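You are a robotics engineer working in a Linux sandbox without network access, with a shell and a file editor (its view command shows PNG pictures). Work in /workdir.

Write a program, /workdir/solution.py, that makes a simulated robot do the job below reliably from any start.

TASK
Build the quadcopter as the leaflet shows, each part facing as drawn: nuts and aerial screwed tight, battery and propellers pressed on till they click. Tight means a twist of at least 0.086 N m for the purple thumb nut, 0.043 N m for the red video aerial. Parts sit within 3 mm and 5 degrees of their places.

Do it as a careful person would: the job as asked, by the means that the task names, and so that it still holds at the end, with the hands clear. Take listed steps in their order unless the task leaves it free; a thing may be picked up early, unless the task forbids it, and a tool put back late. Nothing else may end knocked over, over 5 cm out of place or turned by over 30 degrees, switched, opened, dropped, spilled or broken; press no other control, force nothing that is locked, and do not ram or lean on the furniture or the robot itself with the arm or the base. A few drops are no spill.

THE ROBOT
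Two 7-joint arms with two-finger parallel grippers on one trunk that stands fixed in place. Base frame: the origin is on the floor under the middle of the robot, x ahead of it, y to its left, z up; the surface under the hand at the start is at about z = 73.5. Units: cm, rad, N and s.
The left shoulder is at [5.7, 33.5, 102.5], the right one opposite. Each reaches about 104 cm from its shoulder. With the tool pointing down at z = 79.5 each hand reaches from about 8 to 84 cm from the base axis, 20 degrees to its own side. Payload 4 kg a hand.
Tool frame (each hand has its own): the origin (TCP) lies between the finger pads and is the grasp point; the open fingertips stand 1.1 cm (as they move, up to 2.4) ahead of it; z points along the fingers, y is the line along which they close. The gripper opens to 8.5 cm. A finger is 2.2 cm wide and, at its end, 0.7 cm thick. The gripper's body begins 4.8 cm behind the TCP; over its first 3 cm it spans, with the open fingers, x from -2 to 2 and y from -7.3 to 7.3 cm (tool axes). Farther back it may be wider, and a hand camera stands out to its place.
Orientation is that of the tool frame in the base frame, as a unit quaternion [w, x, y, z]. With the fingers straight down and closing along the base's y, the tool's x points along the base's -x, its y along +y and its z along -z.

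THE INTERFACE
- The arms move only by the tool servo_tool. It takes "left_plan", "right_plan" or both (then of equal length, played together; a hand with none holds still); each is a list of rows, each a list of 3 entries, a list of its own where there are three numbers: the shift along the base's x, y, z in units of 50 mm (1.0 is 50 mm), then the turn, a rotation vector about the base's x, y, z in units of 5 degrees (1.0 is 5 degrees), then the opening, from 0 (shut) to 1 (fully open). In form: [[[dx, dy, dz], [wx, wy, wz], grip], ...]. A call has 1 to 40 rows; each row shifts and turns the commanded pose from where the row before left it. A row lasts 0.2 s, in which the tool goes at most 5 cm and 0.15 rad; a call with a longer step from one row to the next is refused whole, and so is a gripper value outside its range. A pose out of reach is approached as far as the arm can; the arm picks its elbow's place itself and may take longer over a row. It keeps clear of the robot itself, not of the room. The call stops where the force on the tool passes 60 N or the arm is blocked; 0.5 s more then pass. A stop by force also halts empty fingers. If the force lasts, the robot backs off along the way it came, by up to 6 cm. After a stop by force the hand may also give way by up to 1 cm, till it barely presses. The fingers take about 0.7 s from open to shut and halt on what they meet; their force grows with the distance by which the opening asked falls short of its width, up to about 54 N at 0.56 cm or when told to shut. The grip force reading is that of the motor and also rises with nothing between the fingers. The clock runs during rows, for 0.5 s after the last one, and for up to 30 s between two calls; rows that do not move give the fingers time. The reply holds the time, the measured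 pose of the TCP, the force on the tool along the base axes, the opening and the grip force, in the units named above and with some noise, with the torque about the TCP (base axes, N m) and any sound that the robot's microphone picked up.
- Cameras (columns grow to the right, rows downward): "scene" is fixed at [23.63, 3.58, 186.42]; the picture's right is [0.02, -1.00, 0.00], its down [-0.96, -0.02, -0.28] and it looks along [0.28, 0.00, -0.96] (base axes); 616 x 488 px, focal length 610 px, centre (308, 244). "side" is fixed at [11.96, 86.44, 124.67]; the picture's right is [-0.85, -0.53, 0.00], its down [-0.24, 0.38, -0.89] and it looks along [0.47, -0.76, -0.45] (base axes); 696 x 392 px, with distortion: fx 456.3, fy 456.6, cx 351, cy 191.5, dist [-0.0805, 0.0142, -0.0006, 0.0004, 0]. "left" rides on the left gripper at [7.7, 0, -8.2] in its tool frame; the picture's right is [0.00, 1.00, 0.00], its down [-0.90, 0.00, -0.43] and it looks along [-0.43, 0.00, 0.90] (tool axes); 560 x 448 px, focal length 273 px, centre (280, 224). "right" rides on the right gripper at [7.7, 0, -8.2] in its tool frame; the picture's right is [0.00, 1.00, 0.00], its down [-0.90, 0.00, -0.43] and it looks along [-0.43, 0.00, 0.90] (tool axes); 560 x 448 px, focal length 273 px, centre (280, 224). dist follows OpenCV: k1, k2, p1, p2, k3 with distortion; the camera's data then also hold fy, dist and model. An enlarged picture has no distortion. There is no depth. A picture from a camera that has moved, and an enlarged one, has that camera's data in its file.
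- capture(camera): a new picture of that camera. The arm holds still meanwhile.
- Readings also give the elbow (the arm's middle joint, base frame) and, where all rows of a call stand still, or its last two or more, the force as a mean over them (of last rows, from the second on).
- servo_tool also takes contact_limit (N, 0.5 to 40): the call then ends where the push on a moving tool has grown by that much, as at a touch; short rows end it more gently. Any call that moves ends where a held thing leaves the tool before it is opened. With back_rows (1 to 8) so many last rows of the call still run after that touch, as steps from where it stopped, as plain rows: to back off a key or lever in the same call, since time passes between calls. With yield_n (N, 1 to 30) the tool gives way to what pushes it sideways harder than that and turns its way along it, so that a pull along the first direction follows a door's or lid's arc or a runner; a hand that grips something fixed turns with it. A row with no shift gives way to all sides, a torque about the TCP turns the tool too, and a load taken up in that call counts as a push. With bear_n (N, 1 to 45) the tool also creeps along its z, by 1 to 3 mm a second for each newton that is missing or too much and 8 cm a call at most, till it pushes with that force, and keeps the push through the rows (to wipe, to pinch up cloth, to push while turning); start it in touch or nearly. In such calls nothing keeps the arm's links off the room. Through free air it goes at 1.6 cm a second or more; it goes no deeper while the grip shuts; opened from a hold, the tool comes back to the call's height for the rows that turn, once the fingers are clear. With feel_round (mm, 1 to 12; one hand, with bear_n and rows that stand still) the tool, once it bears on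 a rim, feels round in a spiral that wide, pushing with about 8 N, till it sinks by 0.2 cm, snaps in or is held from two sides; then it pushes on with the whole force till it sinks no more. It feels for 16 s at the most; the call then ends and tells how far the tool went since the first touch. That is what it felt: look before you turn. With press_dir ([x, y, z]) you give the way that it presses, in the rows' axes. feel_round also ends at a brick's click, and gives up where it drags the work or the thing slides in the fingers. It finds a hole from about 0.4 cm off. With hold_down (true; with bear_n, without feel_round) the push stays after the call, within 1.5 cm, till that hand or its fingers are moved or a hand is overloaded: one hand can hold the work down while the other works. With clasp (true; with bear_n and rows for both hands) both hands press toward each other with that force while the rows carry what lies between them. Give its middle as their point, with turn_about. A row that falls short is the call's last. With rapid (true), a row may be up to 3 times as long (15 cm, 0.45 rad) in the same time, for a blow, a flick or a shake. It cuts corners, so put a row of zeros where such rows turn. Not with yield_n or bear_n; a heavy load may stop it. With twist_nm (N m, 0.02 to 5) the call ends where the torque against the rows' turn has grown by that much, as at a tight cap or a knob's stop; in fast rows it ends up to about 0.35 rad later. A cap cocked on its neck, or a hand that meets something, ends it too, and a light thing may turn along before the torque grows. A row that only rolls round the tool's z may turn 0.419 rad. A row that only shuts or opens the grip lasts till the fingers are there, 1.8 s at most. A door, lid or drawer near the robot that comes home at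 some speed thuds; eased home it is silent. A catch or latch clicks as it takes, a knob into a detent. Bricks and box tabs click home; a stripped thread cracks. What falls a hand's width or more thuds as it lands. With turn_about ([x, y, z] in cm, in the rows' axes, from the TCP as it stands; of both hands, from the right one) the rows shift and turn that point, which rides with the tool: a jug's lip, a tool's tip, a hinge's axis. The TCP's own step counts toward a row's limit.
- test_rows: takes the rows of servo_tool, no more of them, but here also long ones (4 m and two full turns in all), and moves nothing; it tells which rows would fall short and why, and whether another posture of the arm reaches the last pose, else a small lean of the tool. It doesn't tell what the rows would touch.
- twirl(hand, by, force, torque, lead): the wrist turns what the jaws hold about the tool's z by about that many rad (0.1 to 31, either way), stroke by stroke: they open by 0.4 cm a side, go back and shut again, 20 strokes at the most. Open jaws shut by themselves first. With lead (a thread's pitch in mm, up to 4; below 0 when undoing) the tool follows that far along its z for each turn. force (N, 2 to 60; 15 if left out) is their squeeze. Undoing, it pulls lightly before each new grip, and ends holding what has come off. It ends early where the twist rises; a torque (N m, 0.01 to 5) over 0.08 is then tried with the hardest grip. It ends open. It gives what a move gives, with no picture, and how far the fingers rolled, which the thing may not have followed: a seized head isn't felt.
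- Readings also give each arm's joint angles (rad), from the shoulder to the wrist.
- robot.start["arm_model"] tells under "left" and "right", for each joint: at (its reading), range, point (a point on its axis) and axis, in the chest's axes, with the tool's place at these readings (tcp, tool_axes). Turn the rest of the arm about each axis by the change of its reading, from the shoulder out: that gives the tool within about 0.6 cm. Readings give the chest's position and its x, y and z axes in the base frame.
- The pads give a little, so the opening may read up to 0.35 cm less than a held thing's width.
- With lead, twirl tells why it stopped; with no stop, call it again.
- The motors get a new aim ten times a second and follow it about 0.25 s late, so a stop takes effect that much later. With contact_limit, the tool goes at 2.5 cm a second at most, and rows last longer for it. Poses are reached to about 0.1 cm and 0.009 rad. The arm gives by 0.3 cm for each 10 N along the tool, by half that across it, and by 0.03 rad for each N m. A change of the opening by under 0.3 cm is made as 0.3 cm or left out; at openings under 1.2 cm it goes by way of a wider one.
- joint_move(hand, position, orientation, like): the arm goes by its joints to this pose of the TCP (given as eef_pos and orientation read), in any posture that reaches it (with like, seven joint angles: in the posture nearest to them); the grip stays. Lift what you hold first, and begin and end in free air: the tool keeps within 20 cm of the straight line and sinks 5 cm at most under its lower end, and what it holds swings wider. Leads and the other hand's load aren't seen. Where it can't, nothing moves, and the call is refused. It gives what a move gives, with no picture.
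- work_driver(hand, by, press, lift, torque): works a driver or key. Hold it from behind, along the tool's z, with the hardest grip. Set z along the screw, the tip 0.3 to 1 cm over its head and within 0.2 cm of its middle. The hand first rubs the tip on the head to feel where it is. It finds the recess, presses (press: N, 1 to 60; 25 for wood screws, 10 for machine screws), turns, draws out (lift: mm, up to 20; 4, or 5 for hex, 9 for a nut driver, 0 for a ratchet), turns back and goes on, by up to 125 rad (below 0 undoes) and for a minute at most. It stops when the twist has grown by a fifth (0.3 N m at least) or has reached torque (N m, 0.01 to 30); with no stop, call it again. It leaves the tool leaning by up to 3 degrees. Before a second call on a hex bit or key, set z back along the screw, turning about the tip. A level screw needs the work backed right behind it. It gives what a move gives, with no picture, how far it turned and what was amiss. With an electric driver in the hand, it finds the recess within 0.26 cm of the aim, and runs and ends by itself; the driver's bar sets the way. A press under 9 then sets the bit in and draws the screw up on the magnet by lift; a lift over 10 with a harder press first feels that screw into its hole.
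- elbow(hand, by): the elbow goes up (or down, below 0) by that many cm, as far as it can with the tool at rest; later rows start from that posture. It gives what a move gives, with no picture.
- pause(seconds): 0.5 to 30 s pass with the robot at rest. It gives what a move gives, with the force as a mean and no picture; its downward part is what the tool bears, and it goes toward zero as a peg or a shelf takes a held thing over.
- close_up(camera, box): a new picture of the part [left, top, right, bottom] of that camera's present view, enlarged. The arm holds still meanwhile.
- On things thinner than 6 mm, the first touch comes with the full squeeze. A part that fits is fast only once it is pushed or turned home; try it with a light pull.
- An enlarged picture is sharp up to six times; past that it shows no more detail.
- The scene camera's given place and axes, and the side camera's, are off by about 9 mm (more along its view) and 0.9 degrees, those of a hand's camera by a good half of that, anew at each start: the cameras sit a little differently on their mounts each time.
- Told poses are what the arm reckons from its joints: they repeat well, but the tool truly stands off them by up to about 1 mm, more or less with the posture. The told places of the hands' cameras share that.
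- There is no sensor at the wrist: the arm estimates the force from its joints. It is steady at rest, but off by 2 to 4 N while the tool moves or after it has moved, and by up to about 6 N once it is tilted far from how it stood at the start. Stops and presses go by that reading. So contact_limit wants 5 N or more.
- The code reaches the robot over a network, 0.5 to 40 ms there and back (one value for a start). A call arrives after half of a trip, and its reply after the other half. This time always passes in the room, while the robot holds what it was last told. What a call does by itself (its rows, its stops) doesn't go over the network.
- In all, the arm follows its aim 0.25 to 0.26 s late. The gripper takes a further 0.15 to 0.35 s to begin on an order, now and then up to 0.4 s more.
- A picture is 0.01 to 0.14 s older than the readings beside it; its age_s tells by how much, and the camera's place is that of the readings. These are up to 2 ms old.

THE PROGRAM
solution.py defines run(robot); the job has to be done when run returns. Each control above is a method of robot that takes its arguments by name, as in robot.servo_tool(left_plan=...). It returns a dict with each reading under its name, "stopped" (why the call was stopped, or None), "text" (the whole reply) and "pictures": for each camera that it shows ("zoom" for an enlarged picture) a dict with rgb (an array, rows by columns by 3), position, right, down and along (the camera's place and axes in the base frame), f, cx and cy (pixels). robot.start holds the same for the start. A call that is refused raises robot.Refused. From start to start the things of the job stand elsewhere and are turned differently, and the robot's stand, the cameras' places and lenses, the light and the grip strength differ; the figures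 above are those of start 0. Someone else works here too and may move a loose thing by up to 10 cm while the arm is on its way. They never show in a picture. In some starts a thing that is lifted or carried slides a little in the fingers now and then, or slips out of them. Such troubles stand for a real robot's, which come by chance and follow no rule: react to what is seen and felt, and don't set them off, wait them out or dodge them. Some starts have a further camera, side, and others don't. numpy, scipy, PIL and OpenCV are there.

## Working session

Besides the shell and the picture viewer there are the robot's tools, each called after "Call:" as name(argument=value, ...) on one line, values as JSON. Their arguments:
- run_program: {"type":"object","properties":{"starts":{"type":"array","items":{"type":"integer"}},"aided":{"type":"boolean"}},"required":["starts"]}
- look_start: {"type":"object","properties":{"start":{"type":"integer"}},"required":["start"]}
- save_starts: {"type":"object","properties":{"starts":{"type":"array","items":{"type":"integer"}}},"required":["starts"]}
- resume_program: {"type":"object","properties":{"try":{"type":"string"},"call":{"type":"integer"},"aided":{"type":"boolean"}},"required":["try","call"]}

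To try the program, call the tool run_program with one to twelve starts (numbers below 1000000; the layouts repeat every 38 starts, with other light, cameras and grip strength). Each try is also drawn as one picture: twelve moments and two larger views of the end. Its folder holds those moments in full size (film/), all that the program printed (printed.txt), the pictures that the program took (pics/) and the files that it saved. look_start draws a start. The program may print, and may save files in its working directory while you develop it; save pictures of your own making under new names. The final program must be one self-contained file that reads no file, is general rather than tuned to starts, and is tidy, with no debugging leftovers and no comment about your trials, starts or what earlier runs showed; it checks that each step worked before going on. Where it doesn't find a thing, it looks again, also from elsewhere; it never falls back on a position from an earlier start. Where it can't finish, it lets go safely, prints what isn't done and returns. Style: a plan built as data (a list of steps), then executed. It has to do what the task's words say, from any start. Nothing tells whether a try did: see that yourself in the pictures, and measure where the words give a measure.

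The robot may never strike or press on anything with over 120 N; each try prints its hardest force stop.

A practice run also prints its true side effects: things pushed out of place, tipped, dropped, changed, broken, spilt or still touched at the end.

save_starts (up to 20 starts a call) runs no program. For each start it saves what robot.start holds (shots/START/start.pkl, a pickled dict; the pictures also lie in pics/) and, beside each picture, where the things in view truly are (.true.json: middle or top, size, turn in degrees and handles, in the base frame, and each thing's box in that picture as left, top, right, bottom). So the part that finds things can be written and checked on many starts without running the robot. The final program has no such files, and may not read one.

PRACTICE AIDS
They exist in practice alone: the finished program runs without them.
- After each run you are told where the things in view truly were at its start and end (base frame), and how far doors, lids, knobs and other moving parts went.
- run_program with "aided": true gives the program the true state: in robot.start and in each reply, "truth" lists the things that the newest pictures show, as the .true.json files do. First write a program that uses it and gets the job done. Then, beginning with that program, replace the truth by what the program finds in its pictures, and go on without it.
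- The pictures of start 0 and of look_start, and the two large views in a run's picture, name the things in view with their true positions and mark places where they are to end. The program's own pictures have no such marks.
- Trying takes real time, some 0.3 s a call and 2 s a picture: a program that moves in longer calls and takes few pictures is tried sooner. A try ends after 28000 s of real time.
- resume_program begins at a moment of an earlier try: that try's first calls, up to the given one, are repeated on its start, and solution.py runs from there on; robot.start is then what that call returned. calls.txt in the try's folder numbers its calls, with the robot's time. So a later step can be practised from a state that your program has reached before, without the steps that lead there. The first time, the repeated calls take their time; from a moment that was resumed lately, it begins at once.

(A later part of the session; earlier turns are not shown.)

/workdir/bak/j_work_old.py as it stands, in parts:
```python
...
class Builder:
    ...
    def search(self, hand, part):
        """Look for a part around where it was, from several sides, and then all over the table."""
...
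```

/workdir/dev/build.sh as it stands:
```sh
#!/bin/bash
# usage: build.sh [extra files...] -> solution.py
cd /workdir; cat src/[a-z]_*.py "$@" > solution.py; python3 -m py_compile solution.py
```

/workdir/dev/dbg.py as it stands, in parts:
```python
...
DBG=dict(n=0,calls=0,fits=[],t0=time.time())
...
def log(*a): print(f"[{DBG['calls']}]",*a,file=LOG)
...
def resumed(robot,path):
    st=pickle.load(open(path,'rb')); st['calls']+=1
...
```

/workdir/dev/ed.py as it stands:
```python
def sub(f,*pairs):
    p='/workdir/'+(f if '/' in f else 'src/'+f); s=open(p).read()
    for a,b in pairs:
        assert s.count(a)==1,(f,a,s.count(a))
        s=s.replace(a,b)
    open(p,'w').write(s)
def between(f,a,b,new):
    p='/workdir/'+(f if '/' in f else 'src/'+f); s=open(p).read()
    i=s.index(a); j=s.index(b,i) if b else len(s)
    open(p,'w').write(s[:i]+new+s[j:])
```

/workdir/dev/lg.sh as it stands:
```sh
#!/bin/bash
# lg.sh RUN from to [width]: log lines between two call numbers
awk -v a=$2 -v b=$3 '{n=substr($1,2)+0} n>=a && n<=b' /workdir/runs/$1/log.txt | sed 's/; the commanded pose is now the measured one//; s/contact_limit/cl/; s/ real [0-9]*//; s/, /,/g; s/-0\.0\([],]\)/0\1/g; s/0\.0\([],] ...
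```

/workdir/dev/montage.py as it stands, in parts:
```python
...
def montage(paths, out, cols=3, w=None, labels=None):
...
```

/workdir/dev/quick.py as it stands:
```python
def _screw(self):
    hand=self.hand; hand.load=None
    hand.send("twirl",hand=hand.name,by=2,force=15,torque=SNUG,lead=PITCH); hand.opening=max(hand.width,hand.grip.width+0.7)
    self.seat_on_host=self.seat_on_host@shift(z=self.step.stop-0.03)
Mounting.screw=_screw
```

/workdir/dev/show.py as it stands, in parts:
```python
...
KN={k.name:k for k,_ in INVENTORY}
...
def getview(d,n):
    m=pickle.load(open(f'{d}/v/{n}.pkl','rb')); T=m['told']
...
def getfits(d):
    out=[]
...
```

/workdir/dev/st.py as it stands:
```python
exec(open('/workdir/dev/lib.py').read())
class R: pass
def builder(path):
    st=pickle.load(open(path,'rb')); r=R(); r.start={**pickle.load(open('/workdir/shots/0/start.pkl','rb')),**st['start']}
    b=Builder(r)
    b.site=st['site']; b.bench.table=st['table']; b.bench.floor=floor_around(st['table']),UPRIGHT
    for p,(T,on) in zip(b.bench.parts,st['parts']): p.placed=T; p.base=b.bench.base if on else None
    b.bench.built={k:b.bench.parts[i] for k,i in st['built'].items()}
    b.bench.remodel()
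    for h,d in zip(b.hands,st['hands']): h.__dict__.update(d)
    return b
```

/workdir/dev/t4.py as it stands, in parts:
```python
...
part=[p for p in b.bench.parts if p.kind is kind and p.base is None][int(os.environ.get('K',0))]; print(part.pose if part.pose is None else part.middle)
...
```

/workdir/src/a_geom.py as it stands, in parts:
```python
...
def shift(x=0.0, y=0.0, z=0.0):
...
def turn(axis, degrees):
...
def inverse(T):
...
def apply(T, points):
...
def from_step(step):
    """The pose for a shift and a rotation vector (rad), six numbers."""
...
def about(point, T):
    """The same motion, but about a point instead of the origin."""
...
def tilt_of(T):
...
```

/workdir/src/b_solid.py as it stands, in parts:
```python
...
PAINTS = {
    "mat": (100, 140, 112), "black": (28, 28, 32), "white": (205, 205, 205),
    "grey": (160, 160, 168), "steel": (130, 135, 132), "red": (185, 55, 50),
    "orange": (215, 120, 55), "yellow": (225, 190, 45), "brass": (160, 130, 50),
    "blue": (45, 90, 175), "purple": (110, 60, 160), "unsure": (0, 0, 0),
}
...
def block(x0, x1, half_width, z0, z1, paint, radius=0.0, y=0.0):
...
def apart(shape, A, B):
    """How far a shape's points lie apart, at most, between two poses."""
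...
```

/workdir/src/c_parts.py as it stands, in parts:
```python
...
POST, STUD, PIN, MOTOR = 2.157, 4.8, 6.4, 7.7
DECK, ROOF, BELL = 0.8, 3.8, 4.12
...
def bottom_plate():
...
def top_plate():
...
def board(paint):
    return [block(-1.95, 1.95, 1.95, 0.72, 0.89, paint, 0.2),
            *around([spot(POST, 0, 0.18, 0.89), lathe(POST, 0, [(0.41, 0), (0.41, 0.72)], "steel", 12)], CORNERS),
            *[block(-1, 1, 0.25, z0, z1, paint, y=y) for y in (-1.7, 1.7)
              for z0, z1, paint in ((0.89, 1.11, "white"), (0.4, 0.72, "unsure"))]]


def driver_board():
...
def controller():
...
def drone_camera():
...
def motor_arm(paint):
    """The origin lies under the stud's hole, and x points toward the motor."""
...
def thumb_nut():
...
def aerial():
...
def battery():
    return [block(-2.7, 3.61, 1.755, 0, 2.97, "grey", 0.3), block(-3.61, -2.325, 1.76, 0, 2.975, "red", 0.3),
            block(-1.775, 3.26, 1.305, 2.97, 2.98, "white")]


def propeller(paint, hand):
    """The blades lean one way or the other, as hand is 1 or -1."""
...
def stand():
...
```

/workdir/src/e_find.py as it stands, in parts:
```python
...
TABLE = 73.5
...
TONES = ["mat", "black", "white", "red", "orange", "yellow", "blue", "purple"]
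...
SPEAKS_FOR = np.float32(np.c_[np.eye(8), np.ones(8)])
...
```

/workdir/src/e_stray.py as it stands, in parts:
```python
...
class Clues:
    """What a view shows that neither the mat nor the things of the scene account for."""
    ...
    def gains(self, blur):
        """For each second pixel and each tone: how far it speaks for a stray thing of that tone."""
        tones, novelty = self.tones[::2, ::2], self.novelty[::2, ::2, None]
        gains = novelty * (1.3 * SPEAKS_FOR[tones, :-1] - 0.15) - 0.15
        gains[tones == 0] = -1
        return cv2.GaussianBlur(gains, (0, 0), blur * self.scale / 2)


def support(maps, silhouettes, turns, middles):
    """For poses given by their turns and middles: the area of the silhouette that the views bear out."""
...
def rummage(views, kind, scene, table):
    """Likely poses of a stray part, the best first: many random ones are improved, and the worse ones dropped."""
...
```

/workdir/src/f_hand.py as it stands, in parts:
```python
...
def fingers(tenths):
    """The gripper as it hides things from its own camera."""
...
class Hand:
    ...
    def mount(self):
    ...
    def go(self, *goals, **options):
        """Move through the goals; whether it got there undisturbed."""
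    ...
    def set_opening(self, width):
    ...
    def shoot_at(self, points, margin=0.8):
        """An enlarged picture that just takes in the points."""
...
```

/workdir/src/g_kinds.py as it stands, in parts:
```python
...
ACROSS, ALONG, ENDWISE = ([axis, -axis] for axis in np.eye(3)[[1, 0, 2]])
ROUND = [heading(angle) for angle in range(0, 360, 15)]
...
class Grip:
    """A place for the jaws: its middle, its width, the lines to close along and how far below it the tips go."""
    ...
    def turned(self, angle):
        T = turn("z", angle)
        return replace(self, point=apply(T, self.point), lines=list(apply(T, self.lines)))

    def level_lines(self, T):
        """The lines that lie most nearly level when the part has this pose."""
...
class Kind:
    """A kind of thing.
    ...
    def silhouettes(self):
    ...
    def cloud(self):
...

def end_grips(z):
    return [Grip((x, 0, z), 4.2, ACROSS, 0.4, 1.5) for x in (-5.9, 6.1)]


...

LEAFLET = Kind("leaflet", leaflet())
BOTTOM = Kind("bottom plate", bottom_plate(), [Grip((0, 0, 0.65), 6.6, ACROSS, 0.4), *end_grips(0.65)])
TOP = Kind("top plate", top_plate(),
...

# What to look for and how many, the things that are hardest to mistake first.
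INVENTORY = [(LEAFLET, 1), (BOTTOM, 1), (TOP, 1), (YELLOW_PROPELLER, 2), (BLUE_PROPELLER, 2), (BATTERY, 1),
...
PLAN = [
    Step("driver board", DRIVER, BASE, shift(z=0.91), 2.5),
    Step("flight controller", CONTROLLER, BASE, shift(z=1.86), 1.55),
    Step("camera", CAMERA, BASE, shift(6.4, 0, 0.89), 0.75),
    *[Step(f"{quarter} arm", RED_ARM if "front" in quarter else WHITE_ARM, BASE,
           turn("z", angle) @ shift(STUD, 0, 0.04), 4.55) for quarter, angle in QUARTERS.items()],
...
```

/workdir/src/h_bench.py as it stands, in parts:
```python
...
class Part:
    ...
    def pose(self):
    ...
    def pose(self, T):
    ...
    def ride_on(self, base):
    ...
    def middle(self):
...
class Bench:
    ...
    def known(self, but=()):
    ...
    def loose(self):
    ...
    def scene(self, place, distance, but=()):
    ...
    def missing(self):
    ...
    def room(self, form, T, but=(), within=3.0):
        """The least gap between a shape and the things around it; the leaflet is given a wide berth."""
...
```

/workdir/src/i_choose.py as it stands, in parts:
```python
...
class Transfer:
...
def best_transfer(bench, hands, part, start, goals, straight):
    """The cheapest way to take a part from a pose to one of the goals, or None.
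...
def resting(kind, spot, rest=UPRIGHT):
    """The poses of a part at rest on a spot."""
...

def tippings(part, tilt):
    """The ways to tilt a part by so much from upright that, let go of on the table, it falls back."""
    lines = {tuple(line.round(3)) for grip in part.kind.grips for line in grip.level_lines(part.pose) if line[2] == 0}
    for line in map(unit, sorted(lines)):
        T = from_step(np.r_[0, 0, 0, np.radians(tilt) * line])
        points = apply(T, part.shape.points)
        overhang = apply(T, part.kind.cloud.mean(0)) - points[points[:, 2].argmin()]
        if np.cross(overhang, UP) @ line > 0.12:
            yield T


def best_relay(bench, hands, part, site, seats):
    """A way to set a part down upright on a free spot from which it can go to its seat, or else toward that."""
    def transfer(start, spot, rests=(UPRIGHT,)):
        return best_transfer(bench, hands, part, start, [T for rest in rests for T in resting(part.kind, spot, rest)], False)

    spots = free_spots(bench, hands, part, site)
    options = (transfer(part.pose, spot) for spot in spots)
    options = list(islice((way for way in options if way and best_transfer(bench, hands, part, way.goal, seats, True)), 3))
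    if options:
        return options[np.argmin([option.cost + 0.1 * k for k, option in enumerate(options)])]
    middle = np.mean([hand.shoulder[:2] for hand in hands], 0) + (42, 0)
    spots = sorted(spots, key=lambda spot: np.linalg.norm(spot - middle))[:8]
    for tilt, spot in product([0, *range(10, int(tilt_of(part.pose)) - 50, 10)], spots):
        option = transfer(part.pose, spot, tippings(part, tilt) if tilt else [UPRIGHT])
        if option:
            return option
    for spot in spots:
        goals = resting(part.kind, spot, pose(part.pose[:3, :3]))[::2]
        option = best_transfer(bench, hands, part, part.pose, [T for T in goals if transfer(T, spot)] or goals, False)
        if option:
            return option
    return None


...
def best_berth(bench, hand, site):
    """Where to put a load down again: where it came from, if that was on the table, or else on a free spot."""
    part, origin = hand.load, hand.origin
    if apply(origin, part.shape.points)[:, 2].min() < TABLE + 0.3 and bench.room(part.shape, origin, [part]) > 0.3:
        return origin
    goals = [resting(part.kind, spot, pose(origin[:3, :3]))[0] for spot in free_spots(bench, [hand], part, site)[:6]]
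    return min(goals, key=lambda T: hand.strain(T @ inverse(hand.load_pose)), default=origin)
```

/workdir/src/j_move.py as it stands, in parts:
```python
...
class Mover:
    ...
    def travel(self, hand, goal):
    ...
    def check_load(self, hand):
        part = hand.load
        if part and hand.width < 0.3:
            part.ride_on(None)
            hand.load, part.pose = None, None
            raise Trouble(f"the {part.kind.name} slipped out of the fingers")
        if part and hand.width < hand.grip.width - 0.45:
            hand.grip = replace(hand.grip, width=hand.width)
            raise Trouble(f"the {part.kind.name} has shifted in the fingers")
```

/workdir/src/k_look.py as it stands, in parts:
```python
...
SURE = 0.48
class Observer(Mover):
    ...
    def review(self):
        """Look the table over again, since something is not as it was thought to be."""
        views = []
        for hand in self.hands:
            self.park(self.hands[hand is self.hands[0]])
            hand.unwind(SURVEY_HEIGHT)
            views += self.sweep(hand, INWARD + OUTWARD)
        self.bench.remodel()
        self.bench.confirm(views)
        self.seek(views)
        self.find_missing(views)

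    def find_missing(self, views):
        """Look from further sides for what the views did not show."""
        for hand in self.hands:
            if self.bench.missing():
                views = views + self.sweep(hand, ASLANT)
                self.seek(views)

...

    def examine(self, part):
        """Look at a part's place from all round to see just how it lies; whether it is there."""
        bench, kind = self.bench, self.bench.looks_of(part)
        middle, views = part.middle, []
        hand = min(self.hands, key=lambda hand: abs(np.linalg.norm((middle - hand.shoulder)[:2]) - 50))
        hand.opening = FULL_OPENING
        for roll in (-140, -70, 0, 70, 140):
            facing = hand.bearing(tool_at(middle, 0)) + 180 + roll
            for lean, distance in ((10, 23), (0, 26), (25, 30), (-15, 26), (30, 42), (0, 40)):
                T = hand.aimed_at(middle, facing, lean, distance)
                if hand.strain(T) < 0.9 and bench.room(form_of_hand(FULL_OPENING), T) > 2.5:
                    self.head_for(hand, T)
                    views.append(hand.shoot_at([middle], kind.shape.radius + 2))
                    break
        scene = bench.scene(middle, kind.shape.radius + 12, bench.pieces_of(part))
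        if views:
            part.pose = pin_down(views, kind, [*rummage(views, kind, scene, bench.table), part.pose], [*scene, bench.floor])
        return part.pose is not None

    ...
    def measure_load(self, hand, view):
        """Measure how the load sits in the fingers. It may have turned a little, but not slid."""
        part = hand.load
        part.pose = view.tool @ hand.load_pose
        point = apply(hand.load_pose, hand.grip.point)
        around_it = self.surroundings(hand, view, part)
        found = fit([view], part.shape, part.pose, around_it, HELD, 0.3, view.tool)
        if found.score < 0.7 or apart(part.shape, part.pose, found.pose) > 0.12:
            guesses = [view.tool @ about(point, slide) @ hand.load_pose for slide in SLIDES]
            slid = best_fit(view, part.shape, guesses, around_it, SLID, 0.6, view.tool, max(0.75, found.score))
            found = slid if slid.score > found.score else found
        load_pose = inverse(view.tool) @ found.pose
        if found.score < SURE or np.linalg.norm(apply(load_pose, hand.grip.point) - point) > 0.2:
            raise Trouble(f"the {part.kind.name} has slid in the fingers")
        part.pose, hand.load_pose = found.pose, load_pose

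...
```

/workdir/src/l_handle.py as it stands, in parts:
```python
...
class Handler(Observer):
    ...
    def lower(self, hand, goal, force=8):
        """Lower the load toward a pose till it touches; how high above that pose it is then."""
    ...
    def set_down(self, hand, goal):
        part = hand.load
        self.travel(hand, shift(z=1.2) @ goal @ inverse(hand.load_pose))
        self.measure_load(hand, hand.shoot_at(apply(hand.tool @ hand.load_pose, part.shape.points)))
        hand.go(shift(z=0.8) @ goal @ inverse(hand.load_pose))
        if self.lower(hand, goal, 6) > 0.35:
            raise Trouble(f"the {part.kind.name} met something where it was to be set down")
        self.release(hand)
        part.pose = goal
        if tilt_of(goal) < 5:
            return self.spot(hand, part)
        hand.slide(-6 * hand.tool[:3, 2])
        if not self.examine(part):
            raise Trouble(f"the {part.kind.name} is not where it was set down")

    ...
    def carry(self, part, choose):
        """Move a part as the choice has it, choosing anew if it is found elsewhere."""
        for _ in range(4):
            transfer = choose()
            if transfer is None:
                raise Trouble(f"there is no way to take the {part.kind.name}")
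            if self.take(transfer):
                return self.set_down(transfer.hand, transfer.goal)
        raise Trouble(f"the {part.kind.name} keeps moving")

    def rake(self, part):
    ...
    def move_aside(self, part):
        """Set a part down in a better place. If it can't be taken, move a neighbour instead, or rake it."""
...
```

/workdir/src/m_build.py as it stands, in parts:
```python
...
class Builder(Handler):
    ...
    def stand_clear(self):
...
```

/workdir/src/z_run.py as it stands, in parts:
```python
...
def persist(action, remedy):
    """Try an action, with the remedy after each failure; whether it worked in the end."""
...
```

```bash
cd /workdir; cat > dev/p1.py <<'E'
exec(open('/workdir/dev/ed.py').read())
sub('c_parts.py',
('''            *[block(-1, 1, 0.25, z0, z1, paint, y=y) for y in (-1.7, 1.7)
              for z0, z1, paint in ((0.89, 1.11, "white"), (0.4, 0.72, "unsure"))]]''',
'''            *[block(-1, 1, 0.25, 0.89, 1.11, "white", y=y) for y in (-1.7, 1.7)], block(-1, 1, 1.95, 0.4, 0.72, "unsure")]'''),
('''block(-3.61, -2.325, 1.76, 0, 2.975, "red", 0.3),
            block(-1.775, 3.26, 1.305, 2.97, 2.98, "white")]''','''block(-3.61, -2.325, 1.76, 0.15, 2.975, "red", 0.3),
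            block(-1.775, 3.26, 1.305, 2.97, 2.98, "white")]'''),
('block(-2.7, 3.61, 1.755, 0, 2.97, "grey", 0.3)','block(-3.6, 3.61, 1.755, 0, 2.97, "grey", 0.3)'))
between('g_kinds.py','def end_grips','LEAFLET = Kind','''def spare_grips(xs, z, width, lines):
    """Grips for a part that has fallen, which are used only if the usual ones are blocked."""
    return [Grip((x, 0, z), width, lines, 0.5, 1.5 + 0.1 * abs(x)) for x in xs]


ARM_GRIPS = [Grip((2.0, 0, 1.7), 1.61, ACROSS, 0.65), Grip((4.6, 0, 1.6), 1.42, ACROSS, 0.65, 0.3),
             Grip((MOTOR, 0, 3.2), 2.8, ROUND, 0.6, 0.6), *spare_grips([0], 3.5, 1.61, ALONG + ACROSS),
             *spare_grips([-0.4], 2.3, 3.0, ENDWISE), *spare_grips([4.9], 1.65, 1.32, ENDWISE),
             *spare_grips([MOTOR], 1.9, 3.2, ROUND[::2]), *spare_grips([MOTOR], 2.47, 4.95, ENDWISE)]
PROPELLER_GRIPS = [Grip((0, 0, 1.3), 1.42, ROUND, 0.5),
                   *[Grip((x, 0, 0.35), width, ACROSS, 0.8, x).turned(angle)
                     for x, width in ((3.1, 1.48), (5.0, 1.4)) for angle in (0, 120, 240)]]
BOARD_GRIPS = [Grip((0, 0, 0.8), 3.9, ACROSS, 0.5), *spare_grips([0, -1.5, 1.5], 0.45, 3.9, ACROSS)]
BATTERY_GRIPS = [Grip((0, 0, 2.1), 3.51, ACROSS, 0.75), Grip((0, 0, 2.1), 7.22, ALONG, 0.8, 0.6),
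                 *spare_grips([0, -3, 3], 1.5, 3.51, ACROSS), *spare_grips([0, -3, 3], 1.5, 2.97, ENDWISE),
                 *spare_grips([0, -3, 3], 0.6, 3.51, ACROSS)]
CAMERA_GRIPS = [Grip((0, 0, 1.7), 2.4, ACROSS, 0.65), *spare_grips([0], 1.2, 2.4, ACROSS),
                *spare_grips([0.6], 1.6, 3.2, ALONG), *spare_grips([0], 1.22, 2.45, ENDWISE)]
AERIAL_GRIPS = [Grip((0, 0, 6.05), 1.79, ROUND, 0.8), Grip((0, 0, 3.6), 7.21, ENDWISE, 0.6, 0.8),
                *spare_grips([0], 0.9, 1.31, ROUND), *spare_grips([0], 3.6, 0.6, ROUND)]
NUT_GRIPS = [Grip((0, 0, 1.45), 1.54, ROUND, 0.37), Grip((0, 0, 0.9), 1.54, ROUND, 0.4, 1.5),
             Grip((0, 0, 0.9), 1.79, ENDWISE, 0.4, 1.5)]

''')
between('g_kinds.py','BOTTOM = Kind','# What to look for','''BOTTOM = Kind("bottom plate", bottom_plate(), [Grip((0, 0, 0.65), 6.6, ACROSS, 0.4), *spare_grips([-5.9, 6.1], 0.65, 4.2, ACROSS)])
TOP = Kind("top plate", top_plate(), [Grip((0, 0, 0.9), 4.22, ACROSS, 0.42), Grip((0, 0, 0.8), 7.92, ALONG, 0.35, 1.0),
                                      *spare_grips([-5.9, 6.1], 0.14, 4.2, ACROSS)])
YELLOW_PROPELLER = Kind("yellow propeller", propeller("yellow", 1), PROPELLER_GRIPS, 120)
BLUE_PROPELLER = Kind("blue propeller", propeller("blue", -1), PROPELLER_GRIPS, 120)
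BATTERY = Kind("battery", battery(), BATTERY_GRIPS)
RED_ARM = Kind("red arm", motor_arm("red"), ARM_GRIPS)
WHITE_ARM = Kind("white arm", motor_arm("white"), ARM_GRIPS)
DRIVER = Kind("driver board", driver_board(), BOARD_GRIPS)
CONTROLLER = Kind("flight controller", controller(), [*BOARD_GRIPS, Grip((0, 0, 0.8), 3.9, ALONG, 0.5, 0.3)])
AERIAL = Kind("aerial", aerial(), AERIAL_GRIPS, 0, shift(z=0.65) @ turn("y", 87.4))
STAND = Kind("stand", stand(), period=90)
CAMERA = Kind("camera", drone_camera(), CAMERA_GRIPS)
NUT = Kind("thumb nut", thumb_nut(), NUT_GRIPS, 0)

''')
between('i_choose.py','def tippings','def best_relay','''def tippings(part, tilt):
    """The ways to tilt a part by so much from upright that, let go of on the table, it ends more upright than it is."""
    lines = {tuple(line.round(3)) for grip in part.kind.grips for line in grip.level_lines(part.pose) if line[2] == 0}
    angles = np.arange(tilt + 6, 181, 2)
    for line in map(unit, sorted(lines)):
        ups = Rotation.from_rotvec(np.outer(angles, line), degrees=True).as_matrix()[:, 2]
        heights = ((part.kind.cloud.mean(0) - part.shape.points) @ ups.T).max(0)
        if angles[np.diff(heights, append=np.inf) > 0][0] < tilt_of(part.pose) - 40:
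            yield from_step(np.r_[0, 0, 0, np.radians(tilt) * line])


''')
sub('i_choose.py',('''    if apply(origin, part.shape.points)[:, 2].min() < TABLE + 0.3 and''','''    if apply(origin, part.shape.points)[:, 2].min() < TABLE + 0.6 and'''))
sub('j_move.py',('''        if part and hand.width < 0.3:
            part.ride_on(None)
''','''        if part and hand.width < 0.1:
            hand.set_opening(1.5)
            part.ride_on(None)
'''))
sub('k_look.py',('''            found = slid if slid.score > found.score else found''','''            found = slid if slid.score > found.score + 0.1 * (found.score > SURE) else found'''))
sub('l_handle.py',('''        self.travel(hand, shift(z=1.2) @ goal @ inverse(hand.load_pose))
        self.measure_load(hand, hand.shoot_at(apply(hand.tool @ hand.load_pose, part.shape.points)))
        hand.go(shift(z=0.8) @ goal @ inverse(hand.load_pose))
        if self.lower(hand, goal, 6) > 0.35:
''','''        self.travel(hand, shift(z=1.8) @ goal @ inverse(hand.load_pose))
        if self.lower(hand, goal, 6) > 1.3:
'''),
('''        """Move a part as the choice has it, choosing anew if it is found elsewhere."""
''','''        """Move a part as the choice has it, choosing anew if it is found elsewhere."""
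        entangled = self.bench.room(part.shape, part.pose, [part]) < 0.3
'''),
('''                return self.set_down(transfer.hand, transfer.goal)
''','''                self.set_down(transfer.hand, transfer.goal)
                return entangled and self.review()
'''))
E
python3 dev/p1.py; python3 dev/t6.py; timeout 550 python3 dev/t5.py controller driver
```

```text
031_start15/state_919 [ 67.  -31.7  74.9] tilt 179 base [ 58.2 -26.   73.5] 172 room -0.73
  take True rake False 7
   296 [(np.float64(0.35), 0.81, 10, 12), (np.float64(0.35), 0.81, 10, 12), (np.float64(0.35), 0.78, 10, 12), (np.float64(0.35), 0.78, 10, 12), (np.float64(0.29), 0.79, 4, 12), (np.float64(0.29), 0.79, 4, 12)]
031_start19/state_651 [56.  22.1 75.9] tilt 95 base [62.1 24.  73.5] -180 room 0.03
  take True rake False 6
   294 [(np.float64(0.8), 0.48, 7, 5), (np.float64(0.8), 0.0, 7, 5), (np.float64(0.75), 0.53, 7, 13), (np.float64(0.75), 0.5, 7, 13), (np.float64(0.75), 0.4, 7, 13), (np.float64(0.75), 0.39, 7, 13)]
031_start20/state_943 [ 39.2 -25.7  74.9] tilt 8 base [ 44.2 -29.6  73.5] 78 room -0.05
  take False rake False 6
   484 [(np.float64(-0.17), 0.75, 0, 52), (np.float64(-0.2), 0.53, 0, 8), (np.float64(-0.2), 0.0, 0, 8), (np.float64(-0.26), 0.76, 0, 36), (np.float64(-0.26), 0.07, 0, 36), (np.float64(-0.28), 0.75, 0, 45)]
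031_start4/state_151 [57.  -1.2 74.9] tilt 180 base [51.1 -0.7 73.5] 176 room 0.05
  take True rake True 3
   210 [(np.float64(0.42), 0.56, 3, 12), (np.float64(0.42), 0.56, 3, 12), (np.float64(0.29), 0.17, 3, 0), (np.float64(0.29), 0.0, 3, 0), (np.float64(0.26), 0.0, 3, 12), (np.float64(0.26), 0.0, 3, 12)]
driver board down[-1.  0.  0.] m0.47 (55, 28) (l g0 c1.2 lean24/46 tilt20)->0 OK 4 s
driver board down[-1.  0.  0.] m0.47 (42, -25) (l g0 c1.3 lean45/35 tilt10)->0 OK 23 s
driver board down[-1.  0.  0.] m0.47 (66, -26) (r g0 c1.3 lean45/35 tilt10)->0 OK 22 s
driver board down[ 0.  -1.  -0.1] m0.19 (55, 28) RAKE 0 s
driver board down[ 0.  -1.  -0.1] m0.19 (42, -25) RAKE 0 s
driver board down[ 0.  -1.  -0.1] m0.19 (66, -26) RAKE 0 s
driver board down[ 0. -0.  1.] m0.28 (55, 28) (l g3 c3.7 lean45/55 tilt80)->0 OK 1 s
driver board down[ 0. -0.  1.] m0.28 (42, -25) (l g3 c3.4 lean45/55 tilt80)->0 OK 1 s
driver board down[ 0. -0.  1.] m0.28 (66, -26) (r g3 c3.7 lean45/55 tilt80)->0 OK 1 s
driver board down[ 0.   1.  -0.1] m0.19 (55, 28) RAKE 0 s
driver board down[ 0.   1.  -0.1] m0.19 (42, -25) RAKE 0 s
driver board down[ 0.   1.  -0.1] m0.19 (66, -26) RAKE 0 s
driver board down[ 1.  0. -0.] m0.32 (55, 28) (l g0 c1.2 lean24/44 tilt20)->0 OK 6 s
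driver board down[ 1.  0. -0.] m0.32 (42, -25) (r g0 c1.3 lean45/33 tilt10)->0 OK 3 s
driver board down[ 1.  0. -0.] m0.32 (66, -26) (r g0 c1.2 lean24/44 tilt20)->0 OK 7 s
flight controller down[-1.  0. -0.] m0.28 (55, 28) (l g0 c1.3 lean45/33 tilt10)->0 OK 5 s
flight controller down[-1.  0. -0.] m0.28 (42, -25) (r g0 c1.3 lean45/33 tilt10)->0 OK 3 s
flight controller down[-1.  0. -0.] m0.28 (66, -26) (r g0 c1.3 lean45/33 tilt10)->0 OK 6 s
flight controller down[-0. -0.  1.] m0.63 (55, 28) (l g0 c0.2 lean1/1 tilt179) (l g0 c0.2 lean1/1 tilt179) (l g0 c0.2 lean1/1 tilt179) (l g0 c0.2 lean1/1 tilt179) (l g0 c0.2 lean1/1 tilt179) 11 s
flight controller down[-0. -0.  1.] m0.63 (42, -25) (l g3 c3.3 lean52/47 tilt80)->0 OK 2 s
flight controller down[-0. -0.  1.] m0.63 (66, -26) (r g2 c3.6 lean52/49 tilt80)->0 OK 2 s
flight controller down[ 0.  -1.  -0.1] m0.16 (55, 28) (l g4 c1.8 lean45/31 tilt10)->0 OK 2 s
flight controller down[ 0.  -1.  -0.1] m0.16 (42, -25) (r g4 c1.6 lean45/31 tilt10)->0 OK 1 s
flight controller down[ 0.  -1.  -0.1] m0.16 (66, -26) (r g4 c1.5 lean12/54 tilt20)->0 OK 0 s
flight controller down[ 0.   1.  -0.1] m0.16 (55, 28) (l g4 c1.5 lean24/42 tilt20)->0 OK 2 s
flight controller down[ 0.   1.  -0.1] m0.16 (42, -25) (l g4 c1.6 lean45/31 tilt10)->0 OK 2 s
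flight controller down[ 0.   1.  -0.1] m0.16 (66, -26) (r g4 c1.6 lean45/31 tilt10)->0 OK 5 s
flight controller down[ 1.  0. -0.] m0.28 (55, 28) (l g0 c1.3 lean24/44 tilt20)->0 OK 4 s
flight controller down[ 1.  0. -0.] m0.28 (42, -25) (r g0 c1.3 lean45/33 tilt10)->0 OK 9 s
flight controller down[ 1.  0. -0.] m0.28 (66, -26) (r g0 c1.3 lean45/33 tilt10)->0 OK 11 s
```

```bash
cd /workdir; python3 - <<'E'
exec(open('/workdir/dev/ed.py').read())
sub('g_kinds.py',('''BOARD_GRIPS = [Grip((0, 0, 0.8), 3.9, ACROSS, 0.5), *spare_grips([0, -1.5, 1.5], 0.45, 3.9, ACROSS)]''',
'''BOARD_GRIPS = [Grip((0, 0, 0.8), 3.9, ACROSS, 0.5), *spare_grips([0], 0.45, 3.9, ACROSS),
               *[grip.turned(angle) for grip in spare_grips([1.5], 0.45, 3.9, ACROSS) for angle in (0, 90, 180, 270)]]'''))
sub('g_kinds.py',('''lines=list(apply(T, self.lines)))''','''lines=list(apply(T, self.lines).round(9)))'''))
sub('i_choose.py',('''        goals = resting(part.kind, spot, pose(part.pose[:3, :3]))[::2]
        option = best_transfer(bench, hands, part, part.pose, [T for T in goals if transfer(T, spot)] or goals, False)
''','''        goals = resting(part.kind, spot, pose(part.pose[:3, :3]))
        goals = [T for T in goals[::2] if transfer(T, spot)] or goals[3:14]
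        option = best_transfer(bench, hands, part, part.pose, goals, False)
'''))
E
(timeout 570 python3 dev/t5.py controller driver | cut -c1-150 > dev/t5a.txt &) ; cat dev/t4.py | head -30; dev/lg.sh 031_start10 383 455 140 | grep ">\|fit#\|<" | head -20; grep -i "top plate" runs/031_start10/printed.txt | cut -c1-200 | head; ls runs/031_start10/v | sort -n | awk -F. '$1>386 && $1<456 && $2=="png"' | tr '\n' ' '
```

```text
import os
exec(open('/workdir/dev/show.py').read().split("if __name__")[0])
exec(open('/workdir/dev/st.py').read().split('\n',1)[1])
d='/workdir/runs/'+sys.argv[1]; b=builder(f'{d}/state_{sys.argv[2]}.pkl'); kind=KN[sys.argv[3]]
ns=[n for a in sys.argv[4:] for n in (range(int(a.split('-')[0]),int(a.split('-')[1])+1) if '-' in a else [int(a)]) if os.path.exists(f'{d}/v/{n}.pkl')]
views=[getview(d,n) for n in ns]
for v in views: v.fingers=fingers(round(10*v.width))
part=[p for p in b.bench.parts if p.kind is kind and p.base is None][int(os.environ.get('K',0))]; print(part.pose if part.pose is None else part.middle)
scene=[(p.shape,p.pose) for p in b.bench.known([part])]
t=time.time(); kind.silhouettes; print('sil',time.time()-t); t=time.time()
P=rummage(views,kind,scene,b.bench.table); print('rummage',time.time()-t)
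for T in P: print(apply(T,kind.shape.middle).round(1),round(tilt_of(T)),round(yaw_of(T)))
mid=apply(P[0],kind.shape.middle); views=[v for v in views if v.inside(v.project(mid),30)][:6]
t=time.time(); T=pin_down(views,kind,P,b.bench.scene(mid,kind.shape.radius+3,[part])); print('pin',time.time()-t, None if T is None else (apply(T,kind.shape.middle).round(1),round(tilt_of(T)),round(yaw_of(T))))
ims=[]
for v in views:
    im=draw(v,kind.shape,P[0] if T is None else T,scene,zoom=2); h=int(2*(kind.shape.radius+1)*v.f/np.linalg.norm(mid-v.eye))
    ims.append(cv2.resize(cv2.getRectSubPix(im,(2*h,2*h),tuple(map(float,2*v.project(mid)))),(300,300),interpolation=cv2.INTER_AREA))
montage(ims,'/workdir/dev/m.png',6,None,None)
[383] > let_go left
[384] > let_go right
[385] > let_go left
[385] > let_go right
[386] > review
[455] > mount top plate
[455] > let_go left
[455] > let_go right
Not done: mounting the top plate, mounting the front left nut, mounting the front right nut, mounting the rear left nut, mounting the rear right nut, mounting the aerial, mounting the battery, mountin
390.png 391.png 393.png 394.png 396.png 397.png 399.png 400.png 405.png 406.png 408.png 409.png 411.png 412.png 414.png 415.png 418.png 419.png 421.png 422.png 425.png 426.png 428.png 429.png 431.png 432.png 434.png 435.png 438.png 439.png 441.png 442.png 445.png 446.png 448.png 449.png 451.png 452.png 454.png 455.png 
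```

```bash
cd /workdir; cat > dev/x2.py <<'E'
QUIET=False
def run(robot):
    b=resumed(robot,'/workdir/runs/031_start10/state_455.pkl')
    part=next(p for p in b.bench.parts if p.kind is TOP)
    part.pose=shift(z=5)@b.bench.base.pose
    print(b.examine(part))
    r=robot.capture(camera='scene')
    print([t for t in r['truth'] if 'top' in t['name']])
E
dev/build.sh dev/dbg.py dev/quick.py dev/x2.py
```

```text
(no output)
```

Call:
resume_program(try="031_start10", call=455, aided=true)

```text
start 10: the program ran to its end; ended at 918 s after 13 calls; force stops 0; side effects: none; picture: runs/032_start10/film.png
truly, at the start (base frame, cm): drone bottom plate middle [55.3, 5.1, 76.2], turned 179.0 degrees; blue motor driver board middle [43.1, -0.7, 74.1], turned -16.0 degrees; purple flight controller middle [35.7, 2.3, 74.1], turned 160.0 degrees; small drone camera middle [40.8, -7.5, 74.8], turned -157.0 degrees; drone top plate middle [46.7, 40.9, 74.1], turned -93.0 degrees; red motor arm middle [41.1, 17.0, 76.0], turned -149.0 degrees; red motor arm middle [60.0, 42.1, 76.0], turned -110.0 degrees; white motor arm middle [69.2, 6.6, 76.0], turned -72.0 degrees; white motor arm middle [58.1, 28.9, 76.0], turned -128.0 degrees; purple thumb nut middle [68.1, 47.3, 74.4], turned -126.0 degrees; purple thumb nut middle [60.0, 17.4, 74.4], turned 116.0 degrees; purple thumb nut middle [44.0, 56.7, 74.4], turned 87.0 degrees; purple thumb nut middle [80.9, 34.6, 74.4], turned -107.0 degrees; red video aerial middle [35.5, 38.0, 74.3], turned 3.0 degrees; grey flight battery middle [72.4, -7.6, 75.0], turned -162.0 degrees; yellow propeller middle [42.8, -23.8, 74.6], turned -90.0 degrees
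truly, at the end (base frame, cm): drone bottom plate middle [48.7, 4.2, 76.2], turned -162.0 degrees; blue motor driver board middle [49.0, 3.3, 75.0], turned -163.0 degrees; purple flight controller middle [48.8, 4.1, 76.0], turned -162.0 degrees; small drone camera middle [46.6, 10.8, 75.7], turned -163.0 degrees; drone top plate middle [49.0, 4.1, 79.5], turned -163.0 degrees; red motor arm middle [40.7, 8.2, 76.0], turned 152.0 degrees; red motor arm middle [52.9, 12.1, 76.0], turned 62.0 degrees; white motor arm middle [44.5, -3.9, 76.0], turned -119.0 degrees; white motor arm middle [56.7, -0.1, 76.0], turned -28.0 degrees; purple thumb nut middle [68.1, 47.3, 74.4], turned -126.0 degrees; purple thumb nut middle [60.0, 17.4, 74.4], turned 116.0 degrees; purple thumb nut middle [44.0, 56.7, 74.4], turned 87.0 degrees; purple thumb nut middle [80.9, 34.6, 74.4], turned -107.0 degrees; red video aerial middle [35.5, 38.0, 74.3], turned 3.0 degrees; grey flight battery middle [72.4, -7.6, 75.0], turned -162.0 degrees; yellow propeller middle [42.8, -23.8, 74.6], turned -90.0 degrees
True
[{'name': 'drone top plate', 'centre': [49.0, 4.1, 79.5], 'size': [9.6, 15.7, 1.3], 'yaw': -163.0, 'tilt': 0, 'foot_top_z': [78.9, 80.2]}]
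```

```bash
cd /workdir; grep "fit#" runs/032_start10/log.txt | cut -c1-120; cat dev/t5a.txt | grep -v " OK "; wc -l dev/t5a.txt
```

```text
[467]   fit#459 pin_down top plate score 0.96 n4625 d[0.39, -0.29, 0.46] rot[-0.1, -0.2, -0.6]
[467]   fit#459 pin_down top plate score 0.92 n2014 d[0.36, -0.29, 0.24] rot[-0.1, -0.3, -0.6]
[467]   fit#459 pin_down top plate score 0.74 n2052 d[0.32, -0.11, 0.24] rot[-0.0, -0.3, -0.6]
[467]   fit#459 pin_down top plate score 0.73 n4660 d[0.31, -0.11, 0.46] rot[-0.1, -0.2, -0.6]
30 dev/t5a.txt
```

```bash
cd /workdir; cat > dev/t7.py <<'E'
import os
exec(open('/workdir/dev/show.py').read().split("if __name__")[0])
exec(open('/workdir/dev/st.py').read().split('\n',1)[1])
b=builder('/workdir/runs/031_start10/state_455.pkl'); kind=TOP
d='/workdir/runs/032_start10'
views=[getview(d,int(os.path.basename(f)[:-4])) for f in sorted(glob.glob(d+'/v/[0-9]*.pkl'))]
for v in views: v.fingers=fingers(round(10*v.width))
T=getfits(d)[0]['pose']; scene=[(p.shape,p.pose) for p in b.bench.known()]
clues=[Clues(v,[*scene,(v.fingers,v.tool)],b.bench.table) for v in views]
for blur in (0.6,0.3,0.12):
    maps=[(c.view,c.gains(blur)) for c in clues]
    print(blur,support(maps,kind.silhouettes,T[None,:3,:3],apply(T,[kind.shape.middle])),0.1*kind.silhouettes.areas.mean())
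t=time.time(); P=rummage(views,kind,scene,b.bench.table); print(time.time()-t,[(round(apart(kind.shape,T,Q),1)) for Q in P])
cols=np.array([PAINTS[n] for n in TONES],np.uint8)
ims=[v.rgb for v in views[:3]]+[(cols[c.tones]*c.novelty[...,None]+255*(1-c.novelty[...,None])*np.array([1,.8,1])).astype(np.uint8) for c in clues[:3]]
montage([cv2.resize(i,None,fx=.7,fy=.7) for i in ims],'/workdir/dev/m.png',3,None,None)
E
python3 dev/t7.py
```

```text
0.6 [-0.08494736] 5.185398998646405
0.3 [5.20333376] 5.185398998646405
0.12 [8.54446159] 5.185398998646405
3.8160908222198486 []
```

View /workdir/dev/m.png

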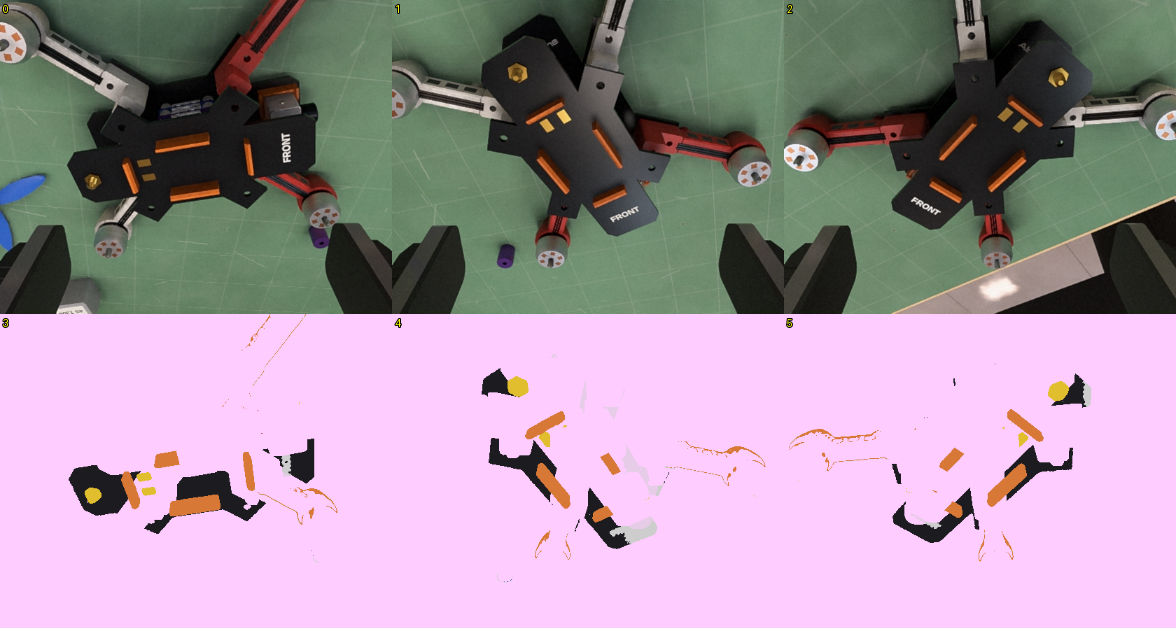

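```bash
cd /workdir; cat > dev/t8.py <<'E'
"""rummage regression: every review of the given runs in which a part had slipped out"""
import os,re
exec(open('/workdir/dev/show.py').read().split("if __name__")[0])
exec(open('/workdir/dev/st.py').read().split('\n',1)[1])
if os.environ.get('V'): exec(open(os.environ['V']).read())
good=tot=0
for d in sys.argv[1:]:
    lost=None
    L=open(d+'/log.txt').read().split('\n')
    for i,l in enumerate(L):
        m=re.match(r'\[(\d+)\] TROUBLE the (.*) slipped out',l)
        if not m: continue
        kind=KN[m[2]]; rest=L[i:]
        a=next(j for j,x in enumerate(rest) if '> review' in x); e=next((j for j,x in enumerate(rest) if 'STATE review' in x),None)
        if e is None: continue
        ex=[x for x in rest[a:e] if '> examine' in x]
        if not ex: continue
        n0=int(re.match(r'\[(\d+)',rest[a])[1]); n1=int(re.match(r'\[(\d+)',ex[0])[1]); n2=int(re.match(r'\[(\d+)',rest[e])[1])
        b=builder(f'{d}/state_{n2}.pkl'); at=np.array(eval(re.search(r'\[[-\d., ]+\]',ex[-1].split('examine')[1])[0]))
        ps=[p for p in b.bench.known() if p.kind is kind and p.base is None]
        if not ps: continue
        part=min(ps,key=lambda p:np.linalg.norm(p.middle-at))
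        if tilt_of(inverse(kind.rest)@pose(part.pose[:3,:3]))<5 and abs(part.pose[2,3]-TABLE)<.3 or kind is AERIAL and part.middle[2]<74.5: continue
        views=[getview(d,n) for n in range(n0,n1+1) if os.path.exists(f'{d}/v/{n}.pkl')]
        for v in views: v.fingers=fingers(round(10*v.width))
        P=rummage(views,kind,[(p.shape,p.pose) for p in b.bench.known([part])],b.bench.table)
        ds=[round(np.linalg.norm(apply(T,kind.shape.middle)-part.middle),1) for T in P]
        ok=bool(ds) and min(ds[:2])<2; good+=ok; tot+=1
        print(d[-10:],n0,kind.name,round(tilt_of(part.pose)),[float(x) for x in ds],'' if ok else 'MISS',flush=True)
print(good,tot)
E
cat > dev/v1.py <<'E'
def gains(self, blur):
    tones, novelty = self.tones[::2, ::2], self.novelty[::2, ::2, None]
    gains = (0.2 + 1.1 * novelty) * SPEAKS_FOR[tones, :-1] - 0.15 * (1 + novelty)
    gains[tones == 0] = -1
    return cv2.GaussianBlur(gains, (0, 0), blur * self.scale / 2)
Clues.gains=gains
E
(timeout 1500 python3 dev/t8.py runs/031_start* > dev/t8a.txt 2>&1 &); sed -i 's/^b=builder/if os.environ.get("V"): exec(open(os.environ["V"]).read())\nb=builder/' dev/t7.py; V=dev/v1.py python3 dev/t7.py;  V=dev/v1.py timeout 550 python3 dev/t8.py runs/031_start* > dev/t8b.txt 2>&1; paste dev/t8a.txt dev/t8b.txt | cut -c1-200
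```

```text
0.6 [7.17591689] 5.185398998646405
0.3 [12.9044581] 5.185398998646405
0.12 [16.58427506] 5.185398998646405
6.982237100601196 [np.float64(16.2), np.float64(0.7), np.float64(9.8), np.float64(16.5), np.float64(16.6), np.float64(16.0)]
31_start10 232 red arm 10 [1.2, 0.9, 1.5, 1.0, 1.7, 1.7] 	31_start10 232 red arm 10 [1.0, 1.2, 1.4, 1.6, 1.5, 1.2] 
31_start15 344 white arm 90 [0.9, 1.4, 1.5, 1.6, 1.6, 1.8] 	31_start15 344 white arm 90 [0.9, 1.8, 1.7, 0.5, 1.6, 2.1] 
31_start15 616 thumb nut 91 [0.0, 0.2, 0.2, 0.4, 0.3, 0.4] 	31_start15 616 thumb nut 91 [0.2, 0.1, 0.2, 0.2, 0.1, 0.3] 
31_start15 833 battery 179 [0.7, 1.1, 0.7, 0.8, 0.9, 1.1] 	31_start15 833 battery 179 [1.0, 1.0, 0.5, 1.0, 1.2, 0.7] 
31_start16 622 yellow propeller 0 [2.7, 0.9, 3.0, 2.2, 0.8, 2.5] 	31_start16 622 yellow propeller 0 [0.4, 3.0, 0.8, 2.4, 2.4, 3.3] 
31_start16 768 blue propeller 0 [1.3, 2.8, 2.3, 0.9, 2.9, 3.3] 	31_start16 768 blue propeller 0 [3.1, 2.6, 2.9, 3.6, 1.4, 0.5] MISS
31_start18 628 thumb nut 90 [0.1, 0.2, 0.2, 0.2, 0.4, 0.4] 	31_start18 628 thumb nut 90 [0.3, 0.3, 0.2, 0.5, 0.2, 0.4] 
31_start19 268 camera 38 [0.1, 0.3, 0.2, 0.3, 0.3, 0.3] 	31_start19 268 camera 38 [0.2, 0.4, 0.5, 0.4, 0.3, 0.7] 
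31_start19 334 camera 90 [0.4, 0.7, 0.8, 0.7, 0.6, 0.6] 	31_start19 334 camera 90 [0.5, 0.5, 0.4, 0.4, 0.5, 0.7] 
31_start19 412 camera 90 [0.3, 0.4, 0.5, 0.7, 0.5, 0.2] 	31_start19 412 camera 90 [0.3, 0.5, 0.7, 0.6, 0.2, 0.4] 
31_start19 469 camera 180 [0.3, 0.5, 0.2, 0.3, 0.5, 0.7] 	31_start19 469 camera 180 [0.2, 0.1, 0.4, 0.5, 0.5, 0.5] 
31_start19 579 red arm 95 [0.3, 0.1, 1.4, 1.4, 0.5, 0.6] 	31_start19 579 red arm 95 [0.7, 0.3, 1.5, 0.2, 0.3, 0.2] 
031_start2 91 yellow propeller 20 [0.2, 0.8, 1.0, 2.5, 2.4, 2.2] 	031_start2 91 yellow propeller 20 [0.3, 0.8, 0.8, 3.3, 2.5, 0.4] 
031_start2 635 thumb nut 90 [0.1, 0.2, 0.2, 0.2, 0.3, 0.2] 	031_start2 635 thumb nut 90 [0.2, 0.3, 0.2, 0.2, 0.2, 0.2] 
31_start20 164 driver board 180 [0.4, 1.0, 1.5, 1.1, 1.5, 1.9] 	31_start20 164 driver board 180 [0.6, 1.1, 1.0, 1.5, 1.4, 1.5] 
31_start20 322 red arm 90 [0.3, 1.0, 0.7, 1.4, 1.5, 1.9] 	31_start20 322 red arm 90 [0.3, 1.0, 0.8, 1.3, 1.5, 1.4] 
31_start20 373 red arm 91 [0.9, 1.2, 4.7, 1.9, 3.6, 2.0] 	31_start20 373 red arm 91 [1.3, 0.7, 1.6, 4.8, 2.8, 2.2] 
31_start20 484 red arm 90 [0.5, 0.9, 1.9, 1.1, 1.3, 1.4] 	31_start20 484 red arm 90 [0.9, 0.9, 1.4, 1.2, 1.9, 2.0] 
31_start20 549 red arm 93 [0.4, 1.8, 1.7, 1.3, 1.4, 1.9] 	31_start20 549 red arm 93 [0.1, 1.8, 1.2, 0.9, 1.5, 1.3] 
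31_start21 146 red arm 90 [1.3, 0.8, 1.1, 0.7, 2.2, 1.4] 	31_start21 146 red arm 90 [0.6, 0.9, 1.2, 1.4, 1.6, 1.8] 
31_start21 214 red arm 90 [0.7, 1.6, 1.6, 2.2, 2.1, 2.1] 	31_start21 214 red arm 90 [0.6, 2.5, 1.8, 2.5, 2.6, 2.7] 
31_start21 651 blue propeller 0 [0.2, 3.1, 2.0, 2.8, 1.3, 2.4] 	31_start21 651 blue propeller 0 [1.2, 1.6, 2.5, 2.4, 2.8, 2.8] 
31_start23 692 blue propeller 26 [3.0, 2.4, 2.8, 3.5, 4.1, 0.8] MISS	31_start23 692 blue propeller 26 [2.4, 3.5, 2.4, 0.6, 0.9, 1.2] MISS
031_start3 198 white arm 92 [1.1, 1.6, 0.2, 1.4, 1.2, 0.7] 	031_start3 198 white arm 92 [1.0, 1.6, 0.8, 0.6, 1.1, 1.8] 
031_start3 449 thumb nut 90 [0.3, 0.4, 0.3, 0.2, 0.3, 0.4] 	031_start3 449 thumb nut 90 [0.1, 0.3, 0.5, 0.4, 0.2, 0.5] 
031_start3 618 thumb nut 90 [0.4, 0.5, 0.3, 0.4, 0.4, 0.5] 	031_start3 618 thumb nut 90 [0.3, 0.1, 0.3, 0.2, 0.4, 0.4] 
031_start4 112 flight controller 180 [0.2, 0.2, 0.1, 0.2, 0.8, 0.5] 	031_start4 112 flight controller 180 [0.3, 0.4, 0.3, 0.3, 0.2, 0.5] 
26 27	25 27
```

```bash
cd /workdir; python3 - <<'E'
exec(open('/workdir/dev/ed.py').read())
sub('e_stray.py',('''gains = novelty * (1.3 * SPEAKS_FOR[tones, :-1] - 0.15) - 0.15''','''gains = (0.2 + 1.1 * novelty) * SPEAKS_FOR[tones, :-1] - 0.15 * (1 + novelty)'''))
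sub('k_look.py',('''        """Look from further sides for what the views did not show."""
''','''        """Look from further sides for what the views did not show, and lastly on the drone."""
'''),('''                self.seek(views)

    def seek''','''                self.seek(views)
        for part in self.bench.missing():
            if part.kind.grips and self.bench.base.pose is not None:
                part.pose = shift(z=ROOF + 1) @ self.bench.base.pose
                self.examine(part, 11)

    def seek'''),
('''    def examine(self, part):''','''    def examine(self, part, margin=2):'''),
('''hand.shoot_at([middle], kind.shape.radius + 2))''','''hand.shoot_at([middle], kind.shape.radius + margin))'''),
('''bench.scene(middle, kind.shape.radius + 12, ''','''bench.scene(middle, kind.shape.radius + margin + 10, '''))
sub('k_look.py',('self.examine(part, 11)','self.examine(part, 11 - part.shape.radius)'))
E
cat > dev/x2.py <<'E'
QUIET=False
def nuts(robot):
    r=robot.capture(camera='scene'); DBG['calls']+=1
    print([(t['centre'],t['tilt']) for t in r['truth'] if 'nut' in t['name']])
def run(robot):
    b=resumed(robot,'/workdir/runs/031_start10/state_455.pkl')
    step=next(s for s in PLAN if s.name=='top plate')
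    print(persist(partial(b.mount,step),b.recover))
    part=min((p for p in b.bench.loose() if p.kind is NUT),key=lambda p:abs(p.middle[1]-17))
    flip=about((0,0,0.895),turn('x',180))
    part.pose=part.pose@flip
    ex=Builder.examine
    def keep(self,p,*a):
        z=p.pose[:3,2]; r=ex(self,p,*a)
        if r and p.pose[:3,2]@z<0: p.pose=p.pose@flip
        return r
    Builder.examine=keep
    for _ in range(4):
        if tilt_of(part.pose)>5: b.move_aside(part); print(round(tilt_of(part.pose)))
    b.stand_clear(); nuts(robot)
    b.examine(part)
    for p in b.bench.loose():
        if p.kind is NUT and p is not part: p.kind=STAND
    step=next(s for s in PLAN if s.kind is NUT)
    try: b.mount(step)
    except Trouble as t: print(t)
    b.stand_clear(); nuts(robot)
E
dev/build.sh dev/dbg.py dev/x2.py
```

```text
(no output)
```

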